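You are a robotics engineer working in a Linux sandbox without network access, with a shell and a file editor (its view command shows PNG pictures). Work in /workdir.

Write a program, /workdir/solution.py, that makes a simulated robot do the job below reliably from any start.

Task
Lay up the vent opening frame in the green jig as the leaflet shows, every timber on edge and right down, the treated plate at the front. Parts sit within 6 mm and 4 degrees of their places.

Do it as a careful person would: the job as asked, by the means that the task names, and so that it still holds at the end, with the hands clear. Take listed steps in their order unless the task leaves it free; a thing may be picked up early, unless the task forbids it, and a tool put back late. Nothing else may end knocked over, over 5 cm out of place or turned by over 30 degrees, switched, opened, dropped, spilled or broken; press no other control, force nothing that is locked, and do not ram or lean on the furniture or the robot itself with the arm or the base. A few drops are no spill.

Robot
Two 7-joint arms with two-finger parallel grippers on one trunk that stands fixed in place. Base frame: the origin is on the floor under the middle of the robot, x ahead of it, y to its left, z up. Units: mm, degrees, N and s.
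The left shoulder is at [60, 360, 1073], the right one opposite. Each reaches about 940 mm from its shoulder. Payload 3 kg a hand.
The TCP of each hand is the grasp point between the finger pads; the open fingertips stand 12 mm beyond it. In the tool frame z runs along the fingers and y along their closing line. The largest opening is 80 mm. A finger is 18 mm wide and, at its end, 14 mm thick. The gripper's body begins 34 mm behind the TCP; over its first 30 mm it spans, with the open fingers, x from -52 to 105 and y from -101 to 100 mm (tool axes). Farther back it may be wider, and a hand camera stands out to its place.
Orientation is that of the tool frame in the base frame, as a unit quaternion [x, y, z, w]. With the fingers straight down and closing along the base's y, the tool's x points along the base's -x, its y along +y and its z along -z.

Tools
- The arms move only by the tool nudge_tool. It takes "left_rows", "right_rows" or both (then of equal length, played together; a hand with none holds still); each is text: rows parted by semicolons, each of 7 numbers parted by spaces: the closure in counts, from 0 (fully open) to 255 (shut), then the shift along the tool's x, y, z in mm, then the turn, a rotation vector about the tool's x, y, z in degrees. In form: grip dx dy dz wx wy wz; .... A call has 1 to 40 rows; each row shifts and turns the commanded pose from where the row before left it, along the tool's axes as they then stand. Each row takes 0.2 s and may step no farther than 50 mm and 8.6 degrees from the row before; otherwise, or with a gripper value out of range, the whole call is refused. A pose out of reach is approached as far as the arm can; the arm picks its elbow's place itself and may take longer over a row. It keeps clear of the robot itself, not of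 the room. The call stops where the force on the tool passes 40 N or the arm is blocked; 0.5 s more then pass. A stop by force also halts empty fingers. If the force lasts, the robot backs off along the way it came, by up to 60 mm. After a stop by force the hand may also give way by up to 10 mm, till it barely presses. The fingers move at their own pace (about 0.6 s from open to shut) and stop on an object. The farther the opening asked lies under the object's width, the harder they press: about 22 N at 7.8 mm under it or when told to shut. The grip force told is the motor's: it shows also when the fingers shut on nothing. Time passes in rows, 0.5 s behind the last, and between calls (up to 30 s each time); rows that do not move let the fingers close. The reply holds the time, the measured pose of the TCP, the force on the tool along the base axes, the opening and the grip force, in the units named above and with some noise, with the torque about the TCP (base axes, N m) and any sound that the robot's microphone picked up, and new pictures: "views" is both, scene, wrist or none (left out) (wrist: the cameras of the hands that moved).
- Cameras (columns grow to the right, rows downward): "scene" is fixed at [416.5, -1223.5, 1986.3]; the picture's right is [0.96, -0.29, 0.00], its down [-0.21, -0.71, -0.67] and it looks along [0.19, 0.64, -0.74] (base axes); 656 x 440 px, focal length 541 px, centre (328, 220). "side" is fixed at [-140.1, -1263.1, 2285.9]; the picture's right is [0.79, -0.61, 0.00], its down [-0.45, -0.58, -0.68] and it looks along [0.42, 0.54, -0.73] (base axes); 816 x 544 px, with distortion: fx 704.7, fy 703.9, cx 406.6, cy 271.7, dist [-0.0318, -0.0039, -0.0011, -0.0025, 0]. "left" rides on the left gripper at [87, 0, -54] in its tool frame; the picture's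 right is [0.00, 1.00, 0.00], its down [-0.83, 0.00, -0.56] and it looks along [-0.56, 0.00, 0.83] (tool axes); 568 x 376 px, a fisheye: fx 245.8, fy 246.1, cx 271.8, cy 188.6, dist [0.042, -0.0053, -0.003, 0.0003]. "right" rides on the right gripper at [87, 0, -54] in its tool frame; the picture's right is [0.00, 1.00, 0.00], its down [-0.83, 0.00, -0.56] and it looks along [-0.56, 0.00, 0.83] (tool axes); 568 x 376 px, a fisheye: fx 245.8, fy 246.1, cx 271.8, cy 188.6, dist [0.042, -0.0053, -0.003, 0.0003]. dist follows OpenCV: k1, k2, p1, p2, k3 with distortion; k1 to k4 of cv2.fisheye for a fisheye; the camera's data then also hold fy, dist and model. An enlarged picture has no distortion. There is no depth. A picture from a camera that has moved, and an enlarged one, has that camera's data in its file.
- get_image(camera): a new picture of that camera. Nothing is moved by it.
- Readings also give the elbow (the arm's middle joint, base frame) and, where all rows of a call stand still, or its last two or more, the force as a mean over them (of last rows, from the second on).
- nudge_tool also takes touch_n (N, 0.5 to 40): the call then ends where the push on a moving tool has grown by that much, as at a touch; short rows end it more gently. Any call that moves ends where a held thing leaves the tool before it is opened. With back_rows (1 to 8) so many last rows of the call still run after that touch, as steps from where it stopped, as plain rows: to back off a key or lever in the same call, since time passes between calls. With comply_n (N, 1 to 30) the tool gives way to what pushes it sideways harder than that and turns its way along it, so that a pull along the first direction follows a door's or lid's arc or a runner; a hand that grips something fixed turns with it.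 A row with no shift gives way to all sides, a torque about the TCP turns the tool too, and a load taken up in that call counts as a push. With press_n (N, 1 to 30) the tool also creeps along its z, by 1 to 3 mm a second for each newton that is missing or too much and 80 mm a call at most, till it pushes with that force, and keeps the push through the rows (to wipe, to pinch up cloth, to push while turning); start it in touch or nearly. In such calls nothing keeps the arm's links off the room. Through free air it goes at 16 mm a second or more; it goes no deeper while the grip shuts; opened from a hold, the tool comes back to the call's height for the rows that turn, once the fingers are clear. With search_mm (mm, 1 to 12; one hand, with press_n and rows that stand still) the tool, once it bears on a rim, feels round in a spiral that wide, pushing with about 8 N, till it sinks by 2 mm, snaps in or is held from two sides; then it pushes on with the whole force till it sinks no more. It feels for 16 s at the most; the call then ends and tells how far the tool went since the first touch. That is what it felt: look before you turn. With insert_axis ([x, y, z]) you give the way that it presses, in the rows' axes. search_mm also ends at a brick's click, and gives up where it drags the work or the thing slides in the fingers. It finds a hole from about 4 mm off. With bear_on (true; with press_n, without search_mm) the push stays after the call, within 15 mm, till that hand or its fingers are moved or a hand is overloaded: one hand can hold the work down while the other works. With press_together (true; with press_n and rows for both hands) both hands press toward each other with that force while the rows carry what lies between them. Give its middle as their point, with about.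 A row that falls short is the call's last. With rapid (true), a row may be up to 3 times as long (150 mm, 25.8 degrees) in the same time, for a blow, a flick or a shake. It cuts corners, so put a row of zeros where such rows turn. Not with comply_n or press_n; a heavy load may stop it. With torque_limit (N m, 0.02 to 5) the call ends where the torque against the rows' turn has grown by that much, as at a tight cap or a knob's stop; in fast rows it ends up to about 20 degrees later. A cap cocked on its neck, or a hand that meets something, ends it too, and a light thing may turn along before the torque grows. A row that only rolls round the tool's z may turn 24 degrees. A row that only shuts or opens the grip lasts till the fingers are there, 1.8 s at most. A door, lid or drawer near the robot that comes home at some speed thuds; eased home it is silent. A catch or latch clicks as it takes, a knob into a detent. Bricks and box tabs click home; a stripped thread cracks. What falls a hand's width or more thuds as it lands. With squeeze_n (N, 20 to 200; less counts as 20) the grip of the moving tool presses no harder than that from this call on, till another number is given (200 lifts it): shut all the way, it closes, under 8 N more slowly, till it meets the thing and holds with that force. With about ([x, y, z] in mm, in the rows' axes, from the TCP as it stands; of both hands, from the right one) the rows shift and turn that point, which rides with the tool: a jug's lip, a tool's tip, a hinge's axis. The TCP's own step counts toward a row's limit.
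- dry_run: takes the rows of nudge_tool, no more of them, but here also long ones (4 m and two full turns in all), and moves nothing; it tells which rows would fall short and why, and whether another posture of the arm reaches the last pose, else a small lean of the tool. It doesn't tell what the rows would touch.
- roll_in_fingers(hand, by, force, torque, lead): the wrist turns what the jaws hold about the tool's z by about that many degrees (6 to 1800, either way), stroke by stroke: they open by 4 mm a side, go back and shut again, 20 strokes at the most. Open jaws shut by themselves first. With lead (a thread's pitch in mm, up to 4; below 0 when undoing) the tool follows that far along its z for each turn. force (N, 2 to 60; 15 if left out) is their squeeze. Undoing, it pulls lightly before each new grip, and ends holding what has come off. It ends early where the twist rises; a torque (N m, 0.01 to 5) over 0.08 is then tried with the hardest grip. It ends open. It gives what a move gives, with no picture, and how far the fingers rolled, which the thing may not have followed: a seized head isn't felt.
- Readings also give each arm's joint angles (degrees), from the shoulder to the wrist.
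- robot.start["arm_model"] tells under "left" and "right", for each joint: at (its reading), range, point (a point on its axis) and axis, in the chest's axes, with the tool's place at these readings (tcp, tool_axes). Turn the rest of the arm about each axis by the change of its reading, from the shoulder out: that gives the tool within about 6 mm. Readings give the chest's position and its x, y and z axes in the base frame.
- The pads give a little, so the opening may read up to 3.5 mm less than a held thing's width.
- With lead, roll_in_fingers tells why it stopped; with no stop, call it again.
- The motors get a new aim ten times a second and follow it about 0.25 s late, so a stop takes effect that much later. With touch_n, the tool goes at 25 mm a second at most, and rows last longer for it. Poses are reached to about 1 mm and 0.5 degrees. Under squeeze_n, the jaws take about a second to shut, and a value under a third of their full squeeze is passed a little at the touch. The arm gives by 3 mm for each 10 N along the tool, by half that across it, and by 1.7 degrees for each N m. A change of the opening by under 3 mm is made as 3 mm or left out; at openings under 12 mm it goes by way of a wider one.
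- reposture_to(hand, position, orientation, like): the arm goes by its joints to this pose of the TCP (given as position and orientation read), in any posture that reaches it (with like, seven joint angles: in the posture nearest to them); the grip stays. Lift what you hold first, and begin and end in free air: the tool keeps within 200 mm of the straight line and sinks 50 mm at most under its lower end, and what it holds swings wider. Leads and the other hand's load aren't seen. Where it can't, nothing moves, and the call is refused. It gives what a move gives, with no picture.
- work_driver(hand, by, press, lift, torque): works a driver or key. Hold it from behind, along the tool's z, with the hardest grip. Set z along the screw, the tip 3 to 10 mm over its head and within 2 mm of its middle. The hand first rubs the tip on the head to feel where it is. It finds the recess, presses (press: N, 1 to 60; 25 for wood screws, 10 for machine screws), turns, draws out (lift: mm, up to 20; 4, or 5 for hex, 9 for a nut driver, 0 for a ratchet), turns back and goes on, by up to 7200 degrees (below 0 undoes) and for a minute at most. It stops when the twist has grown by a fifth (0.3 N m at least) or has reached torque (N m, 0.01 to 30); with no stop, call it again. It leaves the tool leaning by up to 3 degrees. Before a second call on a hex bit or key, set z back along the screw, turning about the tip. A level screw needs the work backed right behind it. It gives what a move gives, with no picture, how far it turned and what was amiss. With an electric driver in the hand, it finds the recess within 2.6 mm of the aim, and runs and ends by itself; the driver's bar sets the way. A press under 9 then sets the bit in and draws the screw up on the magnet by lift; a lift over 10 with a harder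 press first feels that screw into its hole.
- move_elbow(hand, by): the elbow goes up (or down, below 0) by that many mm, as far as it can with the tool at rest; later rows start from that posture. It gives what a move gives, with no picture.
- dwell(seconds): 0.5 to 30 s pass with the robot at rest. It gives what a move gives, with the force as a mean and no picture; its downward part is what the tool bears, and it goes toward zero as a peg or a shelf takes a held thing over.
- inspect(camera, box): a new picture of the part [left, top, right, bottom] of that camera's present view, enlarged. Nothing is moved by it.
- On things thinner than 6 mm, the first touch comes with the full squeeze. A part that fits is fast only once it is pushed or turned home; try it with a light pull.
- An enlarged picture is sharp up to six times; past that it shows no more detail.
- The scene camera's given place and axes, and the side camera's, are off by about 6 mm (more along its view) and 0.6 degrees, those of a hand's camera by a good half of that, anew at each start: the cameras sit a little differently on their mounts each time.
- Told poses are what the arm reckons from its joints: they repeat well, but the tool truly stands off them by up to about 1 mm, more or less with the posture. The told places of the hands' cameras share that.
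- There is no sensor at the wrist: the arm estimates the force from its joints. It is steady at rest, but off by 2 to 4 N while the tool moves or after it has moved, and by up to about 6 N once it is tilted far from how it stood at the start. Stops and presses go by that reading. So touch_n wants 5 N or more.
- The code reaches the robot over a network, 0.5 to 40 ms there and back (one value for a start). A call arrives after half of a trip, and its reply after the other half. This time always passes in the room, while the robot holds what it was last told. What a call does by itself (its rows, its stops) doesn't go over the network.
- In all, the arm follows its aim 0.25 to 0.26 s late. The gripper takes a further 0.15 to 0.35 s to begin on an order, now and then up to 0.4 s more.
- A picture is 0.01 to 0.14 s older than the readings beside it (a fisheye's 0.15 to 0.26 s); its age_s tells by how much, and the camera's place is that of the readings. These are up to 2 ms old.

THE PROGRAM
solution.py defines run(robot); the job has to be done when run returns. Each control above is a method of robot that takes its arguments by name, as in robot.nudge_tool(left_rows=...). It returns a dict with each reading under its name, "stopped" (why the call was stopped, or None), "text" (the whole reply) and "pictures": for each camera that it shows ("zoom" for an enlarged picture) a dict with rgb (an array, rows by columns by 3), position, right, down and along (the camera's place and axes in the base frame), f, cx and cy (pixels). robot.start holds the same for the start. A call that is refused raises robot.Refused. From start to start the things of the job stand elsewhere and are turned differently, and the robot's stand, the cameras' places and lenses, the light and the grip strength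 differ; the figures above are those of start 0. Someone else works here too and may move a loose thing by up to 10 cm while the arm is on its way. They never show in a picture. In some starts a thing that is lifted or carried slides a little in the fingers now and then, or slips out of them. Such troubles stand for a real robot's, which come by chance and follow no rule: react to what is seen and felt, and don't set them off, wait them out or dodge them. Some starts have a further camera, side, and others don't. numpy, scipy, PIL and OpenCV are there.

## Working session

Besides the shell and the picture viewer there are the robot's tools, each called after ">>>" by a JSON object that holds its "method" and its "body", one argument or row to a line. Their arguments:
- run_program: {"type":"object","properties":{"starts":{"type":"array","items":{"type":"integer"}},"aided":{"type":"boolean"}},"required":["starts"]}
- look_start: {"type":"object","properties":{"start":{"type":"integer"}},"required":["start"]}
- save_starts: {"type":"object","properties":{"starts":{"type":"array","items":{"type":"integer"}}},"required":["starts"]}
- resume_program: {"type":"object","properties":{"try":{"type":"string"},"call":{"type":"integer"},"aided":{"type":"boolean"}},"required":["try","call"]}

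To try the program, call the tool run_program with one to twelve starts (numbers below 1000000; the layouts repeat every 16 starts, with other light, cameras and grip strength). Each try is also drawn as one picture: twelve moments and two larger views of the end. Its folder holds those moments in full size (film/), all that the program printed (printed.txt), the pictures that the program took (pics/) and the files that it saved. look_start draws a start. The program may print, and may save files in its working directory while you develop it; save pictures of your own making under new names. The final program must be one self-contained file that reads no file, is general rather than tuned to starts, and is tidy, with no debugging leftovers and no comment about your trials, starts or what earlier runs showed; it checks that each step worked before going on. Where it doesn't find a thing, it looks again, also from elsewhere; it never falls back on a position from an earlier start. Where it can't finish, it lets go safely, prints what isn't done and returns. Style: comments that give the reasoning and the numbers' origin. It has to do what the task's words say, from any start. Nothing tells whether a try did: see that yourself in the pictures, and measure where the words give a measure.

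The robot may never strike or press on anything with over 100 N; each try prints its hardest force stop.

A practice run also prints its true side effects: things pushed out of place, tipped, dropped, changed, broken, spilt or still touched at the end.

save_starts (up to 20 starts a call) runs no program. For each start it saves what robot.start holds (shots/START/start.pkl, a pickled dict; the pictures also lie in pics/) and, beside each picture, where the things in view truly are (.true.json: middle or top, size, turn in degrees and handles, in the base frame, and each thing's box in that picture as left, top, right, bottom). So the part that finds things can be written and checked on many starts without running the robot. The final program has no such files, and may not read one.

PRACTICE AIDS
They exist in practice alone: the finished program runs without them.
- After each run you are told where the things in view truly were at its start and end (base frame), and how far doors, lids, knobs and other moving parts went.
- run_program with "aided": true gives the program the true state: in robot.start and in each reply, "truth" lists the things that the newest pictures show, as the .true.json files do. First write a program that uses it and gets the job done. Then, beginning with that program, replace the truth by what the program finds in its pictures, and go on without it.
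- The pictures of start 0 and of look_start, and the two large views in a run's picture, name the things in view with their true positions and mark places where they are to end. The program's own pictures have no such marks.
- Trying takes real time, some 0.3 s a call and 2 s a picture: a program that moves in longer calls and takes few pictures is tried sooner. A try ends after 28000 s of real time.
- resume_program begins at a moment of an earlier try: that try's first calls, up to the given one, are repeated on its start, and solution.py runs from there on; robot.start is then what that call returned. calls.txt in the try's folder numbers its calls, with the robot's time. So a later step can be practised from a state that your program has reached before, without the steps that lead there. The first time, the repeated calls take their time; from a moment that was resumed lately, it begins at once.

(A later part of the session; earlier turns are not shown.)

>>> {"method": "run_program", "body": {
  "starts": [0,1,2,3,4,6,8,13],
  "aided": true
}}

```text
start 0: the program ran to its end; ended at 1706 s after 1185 calls; force stops 0; side effects: none; picture: runs/019_start0/film.png
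truly, at the start (base frame, mm): treated sole plate middle [708.0, 263.0, 844.0], turned -3.0 degrees; top plate middle [742.0, -558.0, 844.0], turned -3.0 degrees; king stud middle [598.0, 178.0, 844.0], turned 6.0 degrees; king stud middle [819.0, -467.0, 844.0], turned 2.0 degrees; header piece middle [763.0, 344.0, 844.0], turned 3.0 degrees; header piece middle [740.0, -649.0, 844.0], turned 1.0 degrees; jack stud middle [610.0, 456.0, 844.0], turned -19.0 degrees; jack stud middle [834.0, 454.0, 844.0], turned 11.0 degrees; cripple block middle [798.0, 178.0, 844.0], turned 1.0 degrees; cripple block middle [599.0, -474.0, 844.0], turned -1.0 degrees; cripple block middle [508.0, -478.0, 844.0], turned 17.0 degrees; rough sill middle [778.0, -730.0, 844.0], turned -4.0 degrees
truly, at the end (base frame, mm): treated sole plate middle [548.0, -150.0, 862.0], turned -90.0 degrees; top plate middle [873.0, -150.0, 862.0], turned -90.0 degrees; king stud middle [598.0, 178.0, 844.0], turned 6.0 degrees; king stud middle [711.0, -372.0, 862.0], turned 0.0 degrees; header piece middle [763.0, 344.0, 844.0], turned 3.0 degrees; header piece middle [740.0, -649.0, 844.0], turned 1.0 degrees; jack stud middle [610.0, 456.0, 844.0], turned -19.0 degrees; jack stud middle [834.0, 454.0, 844.0], turned 11.0 degrees; cripple block middle [798.0, 178.0, 844.0], turned 1.0 degrees; cripple block middle [599.0, -474.0, 844.0], turned -1.0 degrees; cripple block middle [508.0, -478.0, 844.0], turned 17.0 degrees; rough sill middle [778.0, -730.0, 844.0], turned -4.0 degrees
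Not in place: king stud, header, header, jack stud, jack stud, cripple, cripple, cripple, sill
[1022] MISHAP a timber isn't where it was [  45. -579.   26.]
[1046] MISHAP a timber isn't where it was [  45. -579.   26.]
[1070] MISHAP a timber isn't where it was [  45. -579.   26.]
[1094] MISHAP a timber isn't where it was [  45. -579.   27.]
[1118] MISHAP a timber isn't where it was [  45. -579.   26.]
[1142] MISHAP a timber isn't where it was [  46. -579.   26.]
[1166] MISHAP a timber isn't where it was [  46. -579.   26.]
[1185] END 1371s real, 338 views, open 9

start 1: the program ran to its end; ended at 880 s after 502 calls; force stops 0; side effects: none; picture: runs/019_start1/film.png
truly, at the start (base frame, mm): treated sole plate middle [705.0, 259.0, 844.0], turned 4.0 degrees; top plate middle [785.0, -572.0, 844.0], turned 1.0 degrees; king stud middle [632.0, 174.0, 844.0], turned 0.0 degrees; king stud middle [817.0, -485.0, 844.0], turned 1.0 degrees; header piece middle [694.0, 356.0, 844.0], turned 0.0 degrees; header piece middle [665.0, -646.0, 844.0], turned 1.0 degrees; jack stud middle [574.0, 449.0, 844.0], turned 3.0 degrees; jack stud middle [816.0, 428.0, 844.0], turned 3.0 degrees; cripple block middle [828.0, 172.0, 844.0], turned 4.0 degrees; cripple block middle [613.0, -476.0, 844.0], turned -4.0 degrees; cripple block middle [482.0, -486.0, 844.0], turned -4.0 degrees; rough sill middle [775.0, -754.0, 844.0], turned 11.0 degrees
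truly, at the end (base frame, mm): treated sole plate middle [548.0, -150.0, 862.0], turned -90.0 degrees; top plate middle [873.0, -149.0, 862.0], turned 90.0 degrees; king stud middle [710.0, 73.0, 862.0], turned 0.0 degrees; king stud middle [711.0, -372.0, 862.0], turned 0.0 degrees; header piece middle [797.0, -150.0, 862.0], turned 90.0 degrees; header piece middle [835.0, -149.0, 862.0], turned 90.0 degrees; jack stud middle [672.0, -334.0, 862.0], turned 0.0 degrees; jack stud middle [672.0, 34.0, 862.0], turned 0.0 degrees; cripple block middle [647.0, -5.0, 872.0], turned 0.0 degrees; cripple block middle [603.0, -150.0, 862.0], turned 0.0 degrees; cripple block middle [648.0, -294.0, 873.0], turned -1.0 degrees; rough sill middle [775.0, -754.0, 844.0], turned 11.0 degrees
Stopped: no cripple can be gripped
Not in place: cripple, cripple, sill
[432] MISHAP a timber doesn't sit as it should [-107. -144.   44.]
[481] MISHAP a timber doesn't sit as it should [-107.  144.   44.]
[499] STUCK no cripple can be gripped
[502] END 744s real, 118 views, open 3

start 2: the program ran to its end; ended at 936 s after 522 calls; force stops 0; side effects: none; picture: runs/019_start2/film.png
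truly, at the start (base frame, mm): treated sole plate middle [714.0, 256.0, 844.0], turned 2.0 degrees; top plate middle [780.0, -575.0, 844.0], turned 1.0 degrees; king stud middle [611.0, 177.0, 844.0], turned 3.0 degrees; king stud middle [813.0, -479.0, 844.0], turned 9.0 degrees; header piece middle [782.0, 331.0, 844.0], turned 1.0 degrees; header piece middle [710.0, -652.0, 844.0], turned 1.0 degrees; jack stud middle [599.0, 449.0, 844.0], turned 23.0 degrees; jack stud middle [860.0, 439.0, 844.0], turned -14.0 degrees; cripple block middle [916.0, 190.0, 844.0], turned -1.0 degrees; cripple block middle [592.0, -484.0, 844.0], turned -2.0 degrees; cripple block middle [485.0, -455.0, 844.0], turned -8.0 degrees; rough sill middle [735.0, -746.0, 844.0], turned 6.0 degrees
truly, at the end (base frame, mm): treated sole plate middle [548.0, -151.0, 862.0], turned -90.0 degrees; top plate middle [874.0, -150.0, 862.0], turned 90.0 degrees; king stud middle [711.0, 73.0, 862.0], turned 0.0 degrees; king stud middle [711.0, -373.0, 862.0], turned 0.0 degrees; header piece middle [794.0, -149.0, 862.0], turned 90.0 degrees; header piece middle [835.0, -150.0, 862.0], turned 90.0 degrees; jack stud middle [672.0, 34.0, 862.0], turned -1.0 degrees; jack stud middle [672.0, -333.0, 862.0], turned 0.0 degrees; cripple block middle [608.0, -5.0, 862.0], turned 1.0 degrees; cripple block middle [646.0, -294.0, 872.0], turned 0.0 degrees; cripple block middle [602.0, -150.0, 862.0], turned 0.0 degrees; rough sill middle [735.0, -746.0, 844.0], turned 6.0 degrees
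Stopped: no cripple can be gripped
Not in place: cripple, sill
[452] MISHAP a timber doesn't sit as it should [-107. -144.   44.]
[501] MISHAP a timber doesn't sit as it should [-107.  144.   44.]
[519] STUCK no cripple can be gripped
[522] END 786s real, 122 views, open 2

start 3: the program ran to its end; ended at 917 s after 520 calls; force stops 0; side effects: none; picture: runs/019_start3/film.png
truly, at the start (base frame, mm): treated sole plate middle [742.0, 255.0, 844.0], turned 2.0 degrees; top plate middle [807.0, -550.0, 844.0], turned 2.0 degrees; king stud middle [617.0, 169.0, 844.0], turned 3.0 degrees; king stud middle [845.0, -464.0, 844.0], turned 3.0 degrees; header piece middle [711.0, 345.0, 844.0], turned 2.0 degrees; header piece middle [769.0, -628.0, 844.0], turned 0.0 degrees; jack stud middle [565.0, 454.0, 844.0], turned 6.0 degrees; jack stud middle [846.0, 451.0, 844.0], turned 15.0 degrees; cripple block middle [866.0, 185.0, 844.0], turned 1.0 degrees; cripple block middle [600.0, -484.0, 844.0], turned 5.0 degrees; cripple block middle [511.0, -533.0, 844.0], turned 3.0 degrees; rough sill middle [636.0, -754.0, 844.0], turned 11.0 degrees
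truly, at the end (base frame, mm): treated sole plate middle [548.0, -150.0, 862.0], turned -90.0 degrees; top plate middle [874.0, -149.0, 862.0], turned 90.0 degrees; king stud middle [711.0, 73.0, 862.0], turned 0.0 degrees; king stud middle [712.0, -372.0, 862.0], turned 0.0 degrees; header piece middle [795.0, -150.0, 862.0], turned 90.0 degrees; header piece middle [835.0, -150.0, 862.0], turned 90.0 degrees; jack stud middle [671.0, 34.0, 862.0], turned 0.0 degrees; jack stud middle [673.0, -333.0, 862.0], turned 0.0 degrees; cripple block middle [649.0, -5.0, 873.0], turned 0.0 degrees; cripple block middle [628.0, -294.0, 862.0], turned 1.0 degrees; cripple block middle [602.0, -150.0, 862.0], turned 0.0 degrees; rough sill middle [636.0, -754.0, 844.0], turned 11.0 degrees
Stopped: no cripple can be gripped
Not in place: cripple, cripple, sill
[430] MISHAP a timber doesn't sit as it should [-107. -144.   44.]
[500] MISHAP a timber doesn't sit as it should [-107.  144.   44.]
[517] STUCK no cripple can be gripped
[520] END 764s real, 122 views, open 3

start 4: the program ran to its end; ended at 562 s after 331 calls; force stops 0; side effects: none; picture: runs/019_start4/film.png
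truly, at the start (base frame, mm): treated sole plate middle [814.0, 254.0, 844.0], turned -2.0 degrees; top plate middle [725.0, -544.0, 844.0], turned 1.0 degrees; king stud middle [608.0, 193.0, 844.0], turned 0.0 degrees; king stud middle [820.0, -484.0, 844.0], turned 0.0 degrees; header piece middle [650.0, 337.0, 844.0], turned 0.0 degrees; header piece middle [703.0, -641.0, 844.0], turned -1.0 degrees; jack stud middle [605.0, 450.0, 844.0], turned 16.0 degrees; jack stud middle [860.0, 408.0, 844.0], turned 2.0 degrees; cripple block middle [829.0, 182.0, 844.0], turned 0.0 degrees; cripple block middle [605.0, -476.0, 844.0], turned 2.0 degrees; cripple block middle [513.0, -477.0, 844.0], turned 12.0 degrees; rough sill middle [696.0, -756.0, 844.0], turned 3.0 degrees
truly, at the end (base frame, mm): treated sole plate middle [549.0, -151.0, 862.0], turned -90.0 degrees; top plate middle [872.0, -150.0, 862.0], turned 90.0 degrees; king stud middle [710.0, 73.0, 862.0], turned 0.0 degrees; king stud middle [711.0, -373.0, 862.0], turned 0.0 degrees; header piece middle [832.0, -162.0, 951.0], turned 90.0 degrees; header piece middle [827.0, -151.0, 862.0], turned 90.0 degrees; jack stud middle [605.0, 450.0, 844.0], turned 16.0 degrees; jack stud middle [860.0, 408.0, 844.0], turned 2.0 degrees; cripple block middle [829.0, 182.0, 844.0], turned 0.0 degrees; cripple block middle [605.0, -476.0, 844.0], turned 2.0 degrees; cripple block middle [513.0, -477.0, 844.0], turned 12.0 degrees; rough sill middle [696.0, -756.0, 844.0], turned 3.0 degrees
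Stopped: the header doesn't go into its place
Not in place: header, header, jack stud, jack stud, cripple, cripple, cripple, sill
[243] MISHAP a timber doesn't sit as it should [123.   0.  44.]
[326] STUCK the header doesn't go into its place
[331] END 468s real, 78 views, open 8

start 6: the program ran to its end; ended at 581 s after 347 calls; force stops 0; side effects: none; picture: runs/019_start6/film.png
truly, at the start (base frame, mm): treated sole plate middle [790.0, 253.0, 844.0], turned 2.0 degrees; top plate middle [769.0, -552.0, 844.0], turned 3.0 degrees; king stud middle [602.0, 187.0, 844.0], turned -1.0 degrees; king stud middle [821.0, -481.0, 844.0], turned 1.0 degrees; header piece middle [736.0, 337.0, 844.0], turned 0.0 degrees; header piece middle [678.0, -638.0, 844.0], turned -3.0 degrees; jack stud middle [566.0, 408.0, 844.0], turned -4.0 degrees; jack stud middle [790.0, 400.0, 844.0], turned 2.0 degrees; cripple block middle [917.0, 164.0, 844.0], turned 4.0 degrees; cripple block middle [596.0, -460.0, 844.0], turned -1.0 degrees; cripple block middle [505.0, -477.0, 844.0], turned 1.0 degrees; rough sill middle [749.0, -742.0, 844.0], turned -2.0 degrees
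truly, at the end (base frame, mm): treated sole plate middle [549.0, -151.0, 862.0], turned -90.0 degrees; top plate middle [872.0, -150.0, 862.0], turned 90.0 degrees; king stud middle [710.0, 73.0, 862.0], turned 0.0 degrees; king stud middle [710.0, -372.0, 862.0], turned 0.0 degrees; header piece middle [831.0, -156.0, 951.0], turned 90.0 degrees; header piece middle [829.0, -150.0, 862.0], turned 90.0 degrees; jack stud middle [566.0, 408.0, 844.0], turned -4.0 degrees; jack stud middle [790.0, 400.0, 844.0], turned 2.0 degrees; cripple block middle [805.0, 247.0, 844.0], turned 30.0 degrees; cripple block middle [596.0, -460.0, 844.0], turned -1.0 degrees; cripple block middle [505.0, -477.0, 844.0], turned 1.0 degrees; rough sill middle [749.0, -742.0, 844.0], turned -2.0 degrees
Stopped: the header doesn't go into its place
Not in place: header, header, jack stud, jack stud, cripple, cripple, cripple, sill
[259] MISHAP a timber doesn't sit as it should [123.   0.  44.]
[342] STUCK the header doesn't go into its place
[347] END 480s real, 82 views, open 8

start 8: the program ran to its end; ended at 885 s after 497 calls; force stops 0; side effects: none; picture: runs/019_start8/film.png
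truly, at the start (base frame, mm): treated sole plate middle [756.0, 260.0, 844.0], turned 0.0 degrees; top plate middle [796.0, -566.0, 844.0], turned 0.0 degrees; king stud middle [621.0, 191.0, 844.0], turned 1.0 degrees; king stud middle [819.0, -484.0, 844.0], turned 4.0 degrees; header piece middle [677.0, 351.0, 844.0], turned 2.0 degrees; header piece middle [751.0, -647.0, 844.0], turned -3.0 degrees; jack stud middle [615.0, 456.0, 844.0], turned 4.0 degrees; jack stud middle [923.0, 438.0, 844.0], turned 15.0 degrees; cripple block middle [840.0, 180.0, 844.0], turned -1.0 degrees; cripple block middle [619.0, -483.0, 844.0], turned 4.0 degrees; cripple block middle [486.0, -521.0, 844.0], turned -23.0 degrees; rough sill middle [683.0, -758.0, 844.0], turned -1.0 degrees
truly, at the end (base frame, mm): treated sole plate middle [548.0, -150.0, 862.0], turned -90.0 degrees; top plate middle [872.0, -150.0, 862.0], turned 90.0 degrees; king stud middle [711.0, 73.0, 862.0], turned 0.0 degrees; king stud middle [711.0, -372.0, 862.0], turned 0.0 degrees; header piece middle [796.0, -150.0, 862.0], turned 90.0 degrees; header piece middle [834.0, -149.0, 862.0], turned 90.0 degrees; jack stud middle [672.0, 35.0, 862.0], turned 0.0 degrees; jack stud middle [674.0, -333.0, 862.0], turned 0.0 degrees; cripple block middle [611.0, -4.0, 862.0], turned -1.0 degrees; cripple block middle [602.0, -151.0, 862.0], turned 0.0 degrees; cripple block middle [603.0, -295.0, 862.0], turned 0.0 degrees; rough sill middle [683.0, -758.0, 844.0], turned -1.0 degrees
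Stopped: no cripple can be gripped
Not in place: cripple, sill
[337] MISHAP a timber slipped from the fingers [-162.  363.   74.]
[476] MISHAP a timber doesn't sit as it should [-107.  144.   44.]
[494] STUCK no cripple can be gripped
[497] END 749s real, 117 views, open 2

start 13: the program ran to its end; ended at 1022 s after 571 calls; force stops 0; side effects: none; picture: runs/019_start13/film.png
truly, at the start (base frame, mm): treated sole plate middle [704.0, 265.0, 844.0], turned 0.0 degrees; top plate middle [731.0, -539.0, 844.0], turned 0.0 degrees; king stud middle [651.0, 187.0, 844.0], turned -4.0 degrees; king stud middle [849.0, -461.0, 844.0], turned 0.0 degrees; header piece middle [733.0, 334.0, 844.0], turned -3.0 degrees; header piece middle [763.0, -601.0, 844.0], turned -2.0 degrees; jack stud middle [611.0, 461.0, 844.0], turned 16.0 degrees; jack stud middle [879.0, 433.0, 844.0], turned 20.0 degrees; cripple block middle [913.0, 172.0, 844.0], turned -6.0 degrees; cripple block middle [629.0, -461.0, 844.0], turned 0.0 degrees; cripple block middle [523.0, -479.0, 844.0], turned 11.0 degrees; rough sill middle [624.0, -741.0, 844.0], turned 13.0 degrees
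truly, at the end (base frame, mm): treated sole plate middle [548.0, -151.0, 862.0], turned -90.0 degrees; top plate middle [874.0, -150.0, 862.0], turned 90.0 degrees; king stud middle [710.0, 72.0, 862.0], turned 0.0 degrees; king stud middle [711.0, -372.0, 862.0], turned 0.0 degrees; header piece middle [796.0, -150.0, 862.0], turned 90.0 degrees; header piece middle [835.0, -150.0, 862.0], turned 90.0 degrees; jack stud middle [674.0, 33.0, 862.0], turned 0.0 degrees; jack stud middle [671.0, -333.0, 862.0], turned 0.0 degrees; cripple block middle [648.0, -5.0, 873.0], turned 0.0 degrees; cripple block middle [604.0, -150.0, 862.0], turned 0.0 degrees; cripple block middle [626.0, -294.0, 862.0], turned 0.0 degrees; rough sill middle [624.0, -741.0, 844.0], turned 13.0 degrees
Stopped: no cripple can be gripped
Not in place: cripple, cripple, sill
[370] MISHAP a timber isn't where it was [-167.  353.   26.]
[478] MISHAP a timber doesn't sit as it should [-107. -144.   44.]
[504] MISHAP a timber isn't where it was [ -4. 553.  26.]
[550] MISHAP a timber doesn't sit as it should [-107.  144.   44.]
[568] STUCK no cripple can be gripped
[571] END 859s real, 136 views, open 3
```

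```bash
cd /workdir; ls; wc -l src/*
```

```text
ba.py
ba2.py
build.sh
data.py
lib.py
lib0.py
lib1.py
pics
runs
rv.py
shots
show.py
solution.py
src
start0
t_cal.py
t_hand.py
t_leaf.py
t_mess.py
t_plan.py
t_sur.py
tmp
tp.sh
vis0.py
   98 src/a_base.py
   79 src/b_boxes.py
  235 src/c_view.py
  343 src/d_timbers.py
  208 src/e_arm.py
  175 src/f_plan.py
  338 src/g_job.py
 1476 total
```

```bash
cd /workdir; cat src/a_base.py src/b_boxes.py src/c_view.py
```

```text
"""Lays up the vent opening frame in the green jig.

The leaflet's order is: both plates, king studs, headers, jack studs, cripples, sill.
Every joint has 1 mm of play, so each hand first calibrates its camera against the jig.
From then on all places are in the jig's frame: origin in the middle of its floor, x toward
the top plate, y to the left, z up. Units are mm, degrees and N.
"""
import collections
import functools
import itertools

import cv2
import numpy as np
from scipy.spatial.transform import Rotation

# ---------------------------------------------------------------- the work

THICK, HIGH = 38.0, 89.0        # section of a 2x4 on edge
CHAMFER = 3.0                   # eased edges along the grain
LENGTH = {"sole plate": 482.0, "top plate": 482.0, "king stud": 284.0, "header": 404.0,
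          "jack stud": 206.0, "cripple": 70.0, "sill": 326.0}

# The jig, as measured with the hand cameras and by touch: an 18 mm board that carries a
# 20 mm fence and three blocks, all 38 mm high. Rows are x from, x to, y from, y to.
RIM, BENCH = 38.0, -18.0
INSIDE = np.array([182.0, 242.0])
JIG_PARTS = [(-202, -182, -242, 242), (182, 202, -242, 242), (-202, 202, 242, 262),
             (-202, 202, -262, -242), (-32, 64, -163, 163), (-142, -72, 20, 124),
             (-142, -72, -124, -20)]
JIG_BEVEL = 1.5
BOARD = np.array([214.0, 274.0])

# ---------------------------------------------------------------- the robot

TIP = 12.2                      # fingertips beyond the TCP
SHOULDER = {"left": (60.0, 360.0, 1073.0), "right": (60.0, -360.0, 1073.0)}
# From the arm model: the wrist lies 207 mm behind the TCP and 88 mm beside the tool's axis,
# and at most 719 mm from the shoulder. The last joint turns from -209 to 119 degrees.
WRIST_BACK, WRIST_SIDE, WRIST_NEAR, WRIST_REACH = 207.0, 88.0, 260.0, 711.0
LAST_JOINT = (-195.0, 105.0)
PARKING = {"left": (470.0, 590.0, 1200.0), "right": (470.0, -590.0, 1200.0)}
X, Y, Z = np.eye(3)
DOWN = np.diag([-1.0, 1.0, -1.0])   # fingers down, closing along y, camera toward the robot


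def unit(v):
    return v / (np.linalg.norm(v, axis=-1, keepdims=True) + 1e-12)


def turn(axis, degrees):
    return cv2.Rodrigues(np.radians(degrees) * np.asarray(axis, float))[0]


def turn_of(matrix):
    """The rotation vector of a matrix, in degrees."""
    return Rotation.from_matrix(matrix).as_rotvec(degrees=True)


def wrap(degrees):
    return (degrees + 180.0) % 360.0 - 180.0


class Pose:
    """A rigid transform: a place p and axes R (as columns)."""

    def __init__(self, p=(0, 0, 0), R=np.eye(3)):
        self.p, self.R = np.array(p, float), np.array(R, float)

    def __matmul__(self, other):
        return Pose(self.p + self.R @ other.p, self.R @ other.R)

    def inv(self):
        return Pose(-self.p @ self.R, self.R.T)

    def apply(self, points):
        return np.asarray(points, float) @ self.R.T + self.p

    def local(self, points):
        return (np.asarray(points, float) - self.p) @ self.R

    def shifted(self, by):
        return Pose(self.p + by, self.R)

    def nudged(self, step):
        """Moved by a shift (mm) and a turn (degrees), both along its own axes."""
        return self @ Pose(step[:3], turn(step[3:], 1.0))

    def turned(self, axis, degrees, about):
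        R = turn(axis, degrees)
        return Pose(about + R @ (self.p - about), R @ self.R)

    def heading(self):
        return np.degrees(np.arctan2(self.R[1, 0], self.R[0, 0]))


# The hand camera's nominal mount in the tool frame: it looks 34.2 degrees off the fingers.
MOUNT = Pose((87, 0, -54), turn(Y, -34.2) @ turn(Z, 90))


# ---------------------------------------------------------------- boxes

CORNERS = np.array(list(itertools.product((-1.0, 1.0), repeat=3)))


class Box:
    """A cuboid. A timber's x runs along its length, y through it and z up its height."""

    def __init__(self, pose, half, kind=None):
        self.pose, self.half, self.kind = pose, np.array(half, float), kind

    @staticmethod
    def spanning(x0, x1, y0, y1, z0, z1):
        low, high = np.array([x0, y0, z0], float), np.array([x1, y1, z1], float)
        return Box(Pose((low + high) / 2), abs(high - low) / 2)

    @staticmethod
    def timber(kind, pose=Pose()):
        return Box(pose, (LENGTH[kind] / 2, THICK / 2, HIGH / 2), kind)

    def at(self, pose):
        return Box(pose, self.half, self.kind)

    def corners(self):
        return self.pose.apply(CORNERS * self.half)

    def heights(self):
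        z = self.corners()[:, 2]
        return z.min(), z.max()

    def level(self):
        """Whether one of its faces lies level, within half a degree."""
        return abs(self.pose.R[2]).max() > np.cos(np.radians(0.5))

    def tilt(self):
        return np.degrees(np.arccos(min(1.0, abs(self.pose.R[2, 2]))))


def stacked(boxes):
    return (np.array([b.pose.p for b in boxes]), np.array([b.pose.R for b in boxes]),
            np.array([b.half for b in boxes]))


def gaps(these, those):
    """The clearance of each of these boxes from each of those; below 0 they overlap.

    It is the widest gap along any of the 15 axes that can separate two cuboids.
    """
    (pa, Ra, ha), (pb, Rb, hb) = stacked(these), stacked(those)
    shape = (len(pa), len(pb), 3, 3)
    a = np.broadcast_to(Ra.transpose(0, 2, 1)[:, None], shape)
    b = np.broadcast_to(Rb.transpose(0, 2, 1)[None], shape)
    crossed = np.cross(a[:, :, :, None], b[:, :, None]).reshape(*shape[:2], 9, 3)
    axes = unit(np.concatenate([a, b, crossed], 2))
    apart = abs(axes @ (pb[None] - pa[:, None])[..., None])
    gap = apart - abs(axes @ Ra[:, None]) @ ha[:, None, :, None] - abs(axes @ Rb) @ hb[..., None]
    return np.where((axes ** 2).sum(-1) > 0.99, gap[..., 0], -np.inf).max(-1)


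def hidden(points, eye, boxes, margin=1.5, skip=0.02):
    """Which points have one of the boxes between them and the eye.

    The first part of the way is skipped, so that a box that merely touches doesn't hide.
    """
    if not boxes:
        return np.zeros(len(points), bool)
    p, R, half = stacked(boxes)
    start = (points[None] - p[:, None]) @ R
    ray = (eye - points) @ R + 1e-9
    near, far = (-half[:, None] - margin - start) / ray, (half[:, None] + margin - start) / ray
    enter, leave = np.minimum(near, far).max(-1), np.maximum(near, far).min(-1)
    return (np.maximum(enter, skip) < np.minimum(leave, 1.0)).any(0)


JIG = [Box.spanning(*part, 0, RIM) for part in JIG_PARTS]
BASE = Box.spanning(-BOARD[0], BOARD[0], -BOARD[1], BOARD[1], BENCH, 0)
TABLE = Box.spanning(-2000, 2000, -2000, 2000, BENCH - 200, BENCH)
FIXED = JIG + [BASE, TABLE]

# ---------------------------------------------------------------- pictures

# Parts of the fisheye picture to have enlarged, which also takes the distortion out.
WIDE, CLOSE = [100, 0, 444, 300], [130, 20, 414, 304]
TURNS = 12                      # edge directions told apart when searching


class View:
    """An enlarged picture of a hand camera, and where in the jig's frame it was taken."""

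    def __init__(self, picture, tcp, opening, frame=Pose(), error=np.zeros(6)):
        axes = np.array([picture["right"], picture["down"], picture["along"]]).T
        axes = Rotation.from_matrix(axes).as_matrix()
        # The camera's place is reckoned from the TCP, so that eye and hand share their errors.
        self.told = Pose(tcp + axes @ MOUNT.R.T @ MOUNT.p, axes)
        self.f, self.centre = picture["f"], np.array([picture["cx"], picture["cy"]])
        # In the logarithm an edge is as strong in the hand's shadow as in the light.
        self.log = np.log(cv2.GaussianBlur(picture["rgb"].astype(np.float32), (0, 0), 0.7) + 12)
        self.free = self.past_gripper(opening, MOUNT.nudged(error))
        self.place(frame, error)
        self.maps = None

    def place(self, frame, error):
        self.camera = frame.inv() @ self.told.nudged(error)

    def past_gripper(self, opening, mount):
        """The pixels that show neither the fingers nor the gripper's body."""
        free = np.ones(self.log.shape[:2], np.uint8)
        for side in (-1, 1):
            finger = [(x, side * (opening / 2 + y), z) for x in (-11, 12)
                      for y, z in ((-1, 13), (16, 13), (-1, -10), (2, -45), (34, -45))]
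            outline = self.project(finger, mount).astype(np.int32)
            cv2.fillConvexPoly(free, cv2.convexHull(outline), 0)
        free[int(self.centre[1] + 0.68 * self.f):] = 0      # the body, 34 degrees off the axis
        return cv2.erode(free, np.ones((7, 7)), borderValue=0)

    def project(self, points, camera=None):
        q = (camera or self.camera).local(points)
        return q[..., :2] / np.maximum(q[..., 2:], 1.0) * self.f + self.centre

    def rays(self, pixels):
        flat = (pixels - self.centre) / self.f
        return np.concatenate([flat, np.ones_like(flat[..., :1])], -1) @ self.camera.R.T

    def index(self, pixels):
        last = np.array(self.free.shape[::-1]) - 1
        column, row = np.moveaxis(np.clip(pixels + 0.5, 0, last).astype(int), -1, 0)
        return row, column

    def shows(self, points, blockers=()):
        return (self.free[self.index(self.project(points))] > 0) & ~hidden(
            points, self.camera.p, blockers)

    def colours(self, pixels):
        grid = pixels.reshape(len(pixels), -1, 2).astype(np.float32)
        found = cv2.remap(self.log, grid, None, cv2.INTER_LINEAR, borderMode=cv2.BORDER_REPLICATE)
        return found.reshape(*pixels.shape[:-1], 3)

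    def slopes(self, points, along, span):
        """The colour's slope across edges through the points, at offsets up to span pixels.

        Returns the edges' pixels and normals, the offsets, and the slopes at these.
        """
        pixels = self.project(points)
        tangent = unit(self.project(points + along) - pixels)
        normal = tangent[:, ::-1] * (1, -1)
        offsets = np.linspace(-span - 1, span + 1, int(4 * span) + 5)
        line = pixels[:, None] + offsets[:, None] * normal[:, None]
        profile = np.mean([self.colours(line + k * tangent[:, None]) for k in range(-4, 5, 2)], 0)
        return pixels, normal, offsets[2:-2], (profile[:, 4:] - profile[:, :-4]) / 2

    def edge_maps(self):
        """For each of TURNS directions, how surely (0 to 1) an edge passes each pixel."""
        if self.maps is None:
            gx, gy = (cv2.Sobel(self.log, -1, *d) / 8 for d in ((1, 0), (0, 1)))
            xx, xy, yy = (cv2.GaussianBlur(g.sum(-1), (0, 0), 1.0)
                          for g in (gx * gx, gx * gy, gy * gy))
            power = np.hypot(xx - yy, 2 * xy)
            direction = np.arctan2(2 * xy, xx - yy) / 2 + np.pi / 2
            sure = power / (power + 2 * FAINT ** 2 + 0.5 * cv2.GaussianBlur(power, (0, 0), 2.5))
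            self.maps = np.array([
                cv2.dilate(sure * np.cos(direction - k * np.pi / TURNS) ** 16, np.ones((3, 3)))
                for k in range(TURNS)], np.float32)
        return self.maps

    def support(self, points, along):
        """How surely edges pass the points in these directions, and which are in view."""
        pixels = self.project(points)
        step = self.project(points + along) - pixels
        k = np.rint(np.arctan2(step[..., 1], step[..., 0]) * TURNS / np.pi).astype(int) % TURNS
        row, column = self.index(pixels)
        return self.edge_maps()[k, row, column], self.free[row, column] > 0


FAINT = 0.05                    # slope of the log colour per pixel that the grain reaches


def peaks(offsets, strength):
    """The place and height of each row's best peak; those near the middle are preferred."""
    rows = np.arange(len(strength))
    weighted = strength * np.exp(-0.7 * (offsets / offsets[-1]) ** 2)
    inner = strength[:, 1:-1]
    crest = (inner >= strength[:, :-2]) & (inner >= strength[:, 2:])
    k = (weighted[:, 1:-1] * crest).argmax(1) + 1
    before, top, after = (strength[rows, k + i] for i in (-1, 0, 1))
    shift = np.clip((before - after) / (2 * (before - 2 * top + after) - 1e-9), -1, 1)
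    return offsets[k] + shift * (offsets[1] - offsets[0]), top * crest[rows, k - 1]


def robust_fit(residuals, start, scale, stiffness):
    """Least squares that discounts residuals beyond scale; stiffness holds weak unknowns."""
    x = np.array(start, float)
    for _ in range(4):
        r = residuals(x)
        J = np.array([(residuals(x + 0.05 * e) - r) / 0.05 for e in np.eye(len(x))]).T
        weighted = J.T / (1 + (r / scale) ** 2)
        hold = np.diag(np.broadcast_to(stiffness, x.shape))
        x -= np.linalg.solve(weighted @ J + hold, weighted @ r + hold @ (x - start))
    return x


# ---------------------------------------------------------------- finding the jig

def spot_jig(view, heights):
    """The jig's frame within some mm, from its blue-green parts; None if it isn't in view."""
    step = 4.0
    best, frame = 0.45, None    # the jig itself matches by 0.7 and more
    xs, ys = np.arange(-212, 213, step), np.arange(-272, 273, step)
    pattern = np.zeros((len(xs), len(ys)), np.float32)
    for x0, x1, y0, y1 in JIG_PARTS:
        pattern[np.ix_((xs > x0) & (xs < x1), (ys > y0) & (ys < y1))] = 1
    span = np.arange(-500, 501, step)
    grid = np.stack(np.meshgrid(span, span, [RIM], indexing="ij"), -1)[:, :, 0]
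    ray = view.rays(np.array(view.free.shape[::-1]) / 2)
    for height, heading in itertools.product(heights, range(-30, 31, 2)):
        middle = view.camera.p + ray * (height - view.camera.p[2]) / ray[2]
        plane = Pose(middle, turn(Z, heading))
        pixels = view.project(plane.apply(grid))
        red, green, blue = np.moveaxis(view.colours(pixels), -1, 0)
        painted = ((green > red + 0.1) & (blue > red - 0.05)).astype(np.float32)
        painted[view.free[view.index(pixels)] == 0] = pattern.mean()
        _, match, _, (j, i) = cv2.minMaxLoc(
            cv2.matchTemplate(painted, pattern, cv2.TM_CCOEFF_NORMED))
        if match > best:
            best, frame = match, plane @ Pose((span[i] - xs[0], span[j] - ys[0], 0))
    return frame


def jig_edges(eye):
    """Points on the outlines of the green parts as seen from eye, with outward normals.

    A side that faces the eye ends on the floor; one that doesn't, at its bevelled top.
    """
    points, outward = [], []
    for part, axis, side in itertools.product(JIG, (0, 1), (-1, 1)):
        along, out = np.eye(3)[axis], side * np.eye(3)[1 - axis]
        reach = part.half[axis] - 8
        edge = part.pose.p + out * part.half + np.outer(np.arange(-reach, reach, 8), along)
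        inside = (abs(edge[0, :2]) <= INSIDE + 1).all()
        facing = (eye - edge[0]) @ out / eye[2]
        if part.half[axis] < 15 or 0 < facing < 0.08 or (facing > 0 and not inside):
            continue
        if facing > 0:
            edge[:, 2] = 0
        else:
            edge[:, 2] = RIM
            edge += JIG_BEVEL * (unit(out - facing * Z) - out - Z)
        clear = ~hidden(edge + out, eye, [b for b in JIG if b is not part])
        points.append(edge[clear])
        outward.append(np.tile(out, (clear.sum(), 1)))
    return np.concatenate(points), np.concatenate(outward)


def calibrate(views, frame, height_known):
    """Fits the jig's frame and the camera's mounting error to the jig's edges in the views.

    Returns both, with the median miss in pixels. The camera's height on the hand and the
    jig's height can hardly be told apart, so one of them is held.
    """
    def settle(x):
        moved = frame.nudged([*x[:3], 0, 0, x[3]])
        for view in views:
            view.place(moved, x[4:10])
        return moved

    def residuals(x):
        settle(x)
        # Glare makes bright areas bleed over dark ones by the same amount at every edge.
        return np.concatenate([((view.project(points) - pixels) * normal).sum(1) + x[10]
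                               for view, points, pixels, normal in found])

    x = np.zeros(11)
    stiffness = [1e-4, 1e-4, 1e6 if height_known else 1e-4, 1e-4] + [0.05] * 3 + [1.0] * 4
    for span in (12, 8, 5, 3, 2):
        settle(x)
        found = []
        for view in views:
            points, out = jig_edges(view.camera.p)
            pixels, normal, offsets, slopes = view.slopes(points, np.cross(out, Z), span)
            # The paint has the least red, so red rises outward.
            sign = np.sign(((view.project(points + out) - pixels) * normal).sum(1))[:, None]
            red = np.exp(view.colours(pixels[:, None] + offsets[:, None] * normal[:, None]))[..., 0]
            shift, height = peaks(offsets, slopes[..., 0] * sign * np.sqrt(red / 100))
            good = view.shows(points) & (height > FAINT)
            found.append((view, points[good], (pixels + shift[:, None] * normal)[good],
                          (normal * sign)[good]))
        x = robust_fit(residuals, x, span / 4, stiffness)
    return settle(x), x[4:10], np.median(abs(residuals(x)))



def find_leaflet(views):
    """A box round the leaflet, an A3 sheet that leans back by 30 degrees behind the jig.

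    Its outline is where paper, which has much blue in it, meets wood, which has little.
    """
    half, lean = np.array([210.0, 148.0]), Pose(R=turn(Y, 30)) @ Pose((0, 0, 148))
    rim = [(u, -1) for u in np.linspace(-0.95, 0.95, 12)]
    rim += [(u, v) for u in (-1, 1) for v in np.linspace(-0.9, 0.9, 8)]
    best = np.array([320.0, 50.0, 0.0])
    for steps, band in (((20, 25, 5), 20), ((4, 5, 1), 8)):
        inner, outer = (lean.apply(np.insert(rim * (half + b), 0, 0, 1)) for b in (-band, band))
        places = best + np.array(list(itertools.product(range(-7, 8), repeat=3))) * steps
        turned = Rotation.from_euler("z", -places[:, 2], degrees=True).as_matrix()
        feet = np.insert(places[:, None, :2], 2, BENCH, 2)
        score = 0.0
        for view in views:
            paper, wood = (view.index(view.project(p @ turned + feet)) for p in (inner, outer))
            step = np.clip(view.log[paper][..., 2] - view.log[wood][..., 2], -0.3, 0.3)
            white = np.ptp(view.log[paper], axis=-1) < 0.25
            score = score + (np.minimum(step, 0.3 * white) * view.free[paper] * view.free[wood]).sum(1)
        best = places[score.argmax()]
    sheet = Pose((*best[:2], BENCH), turn(Z, best[2])) @ lean
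    return Box(sheet @ Pose((30, 0, 0)), (38, *(half + 10)))
```

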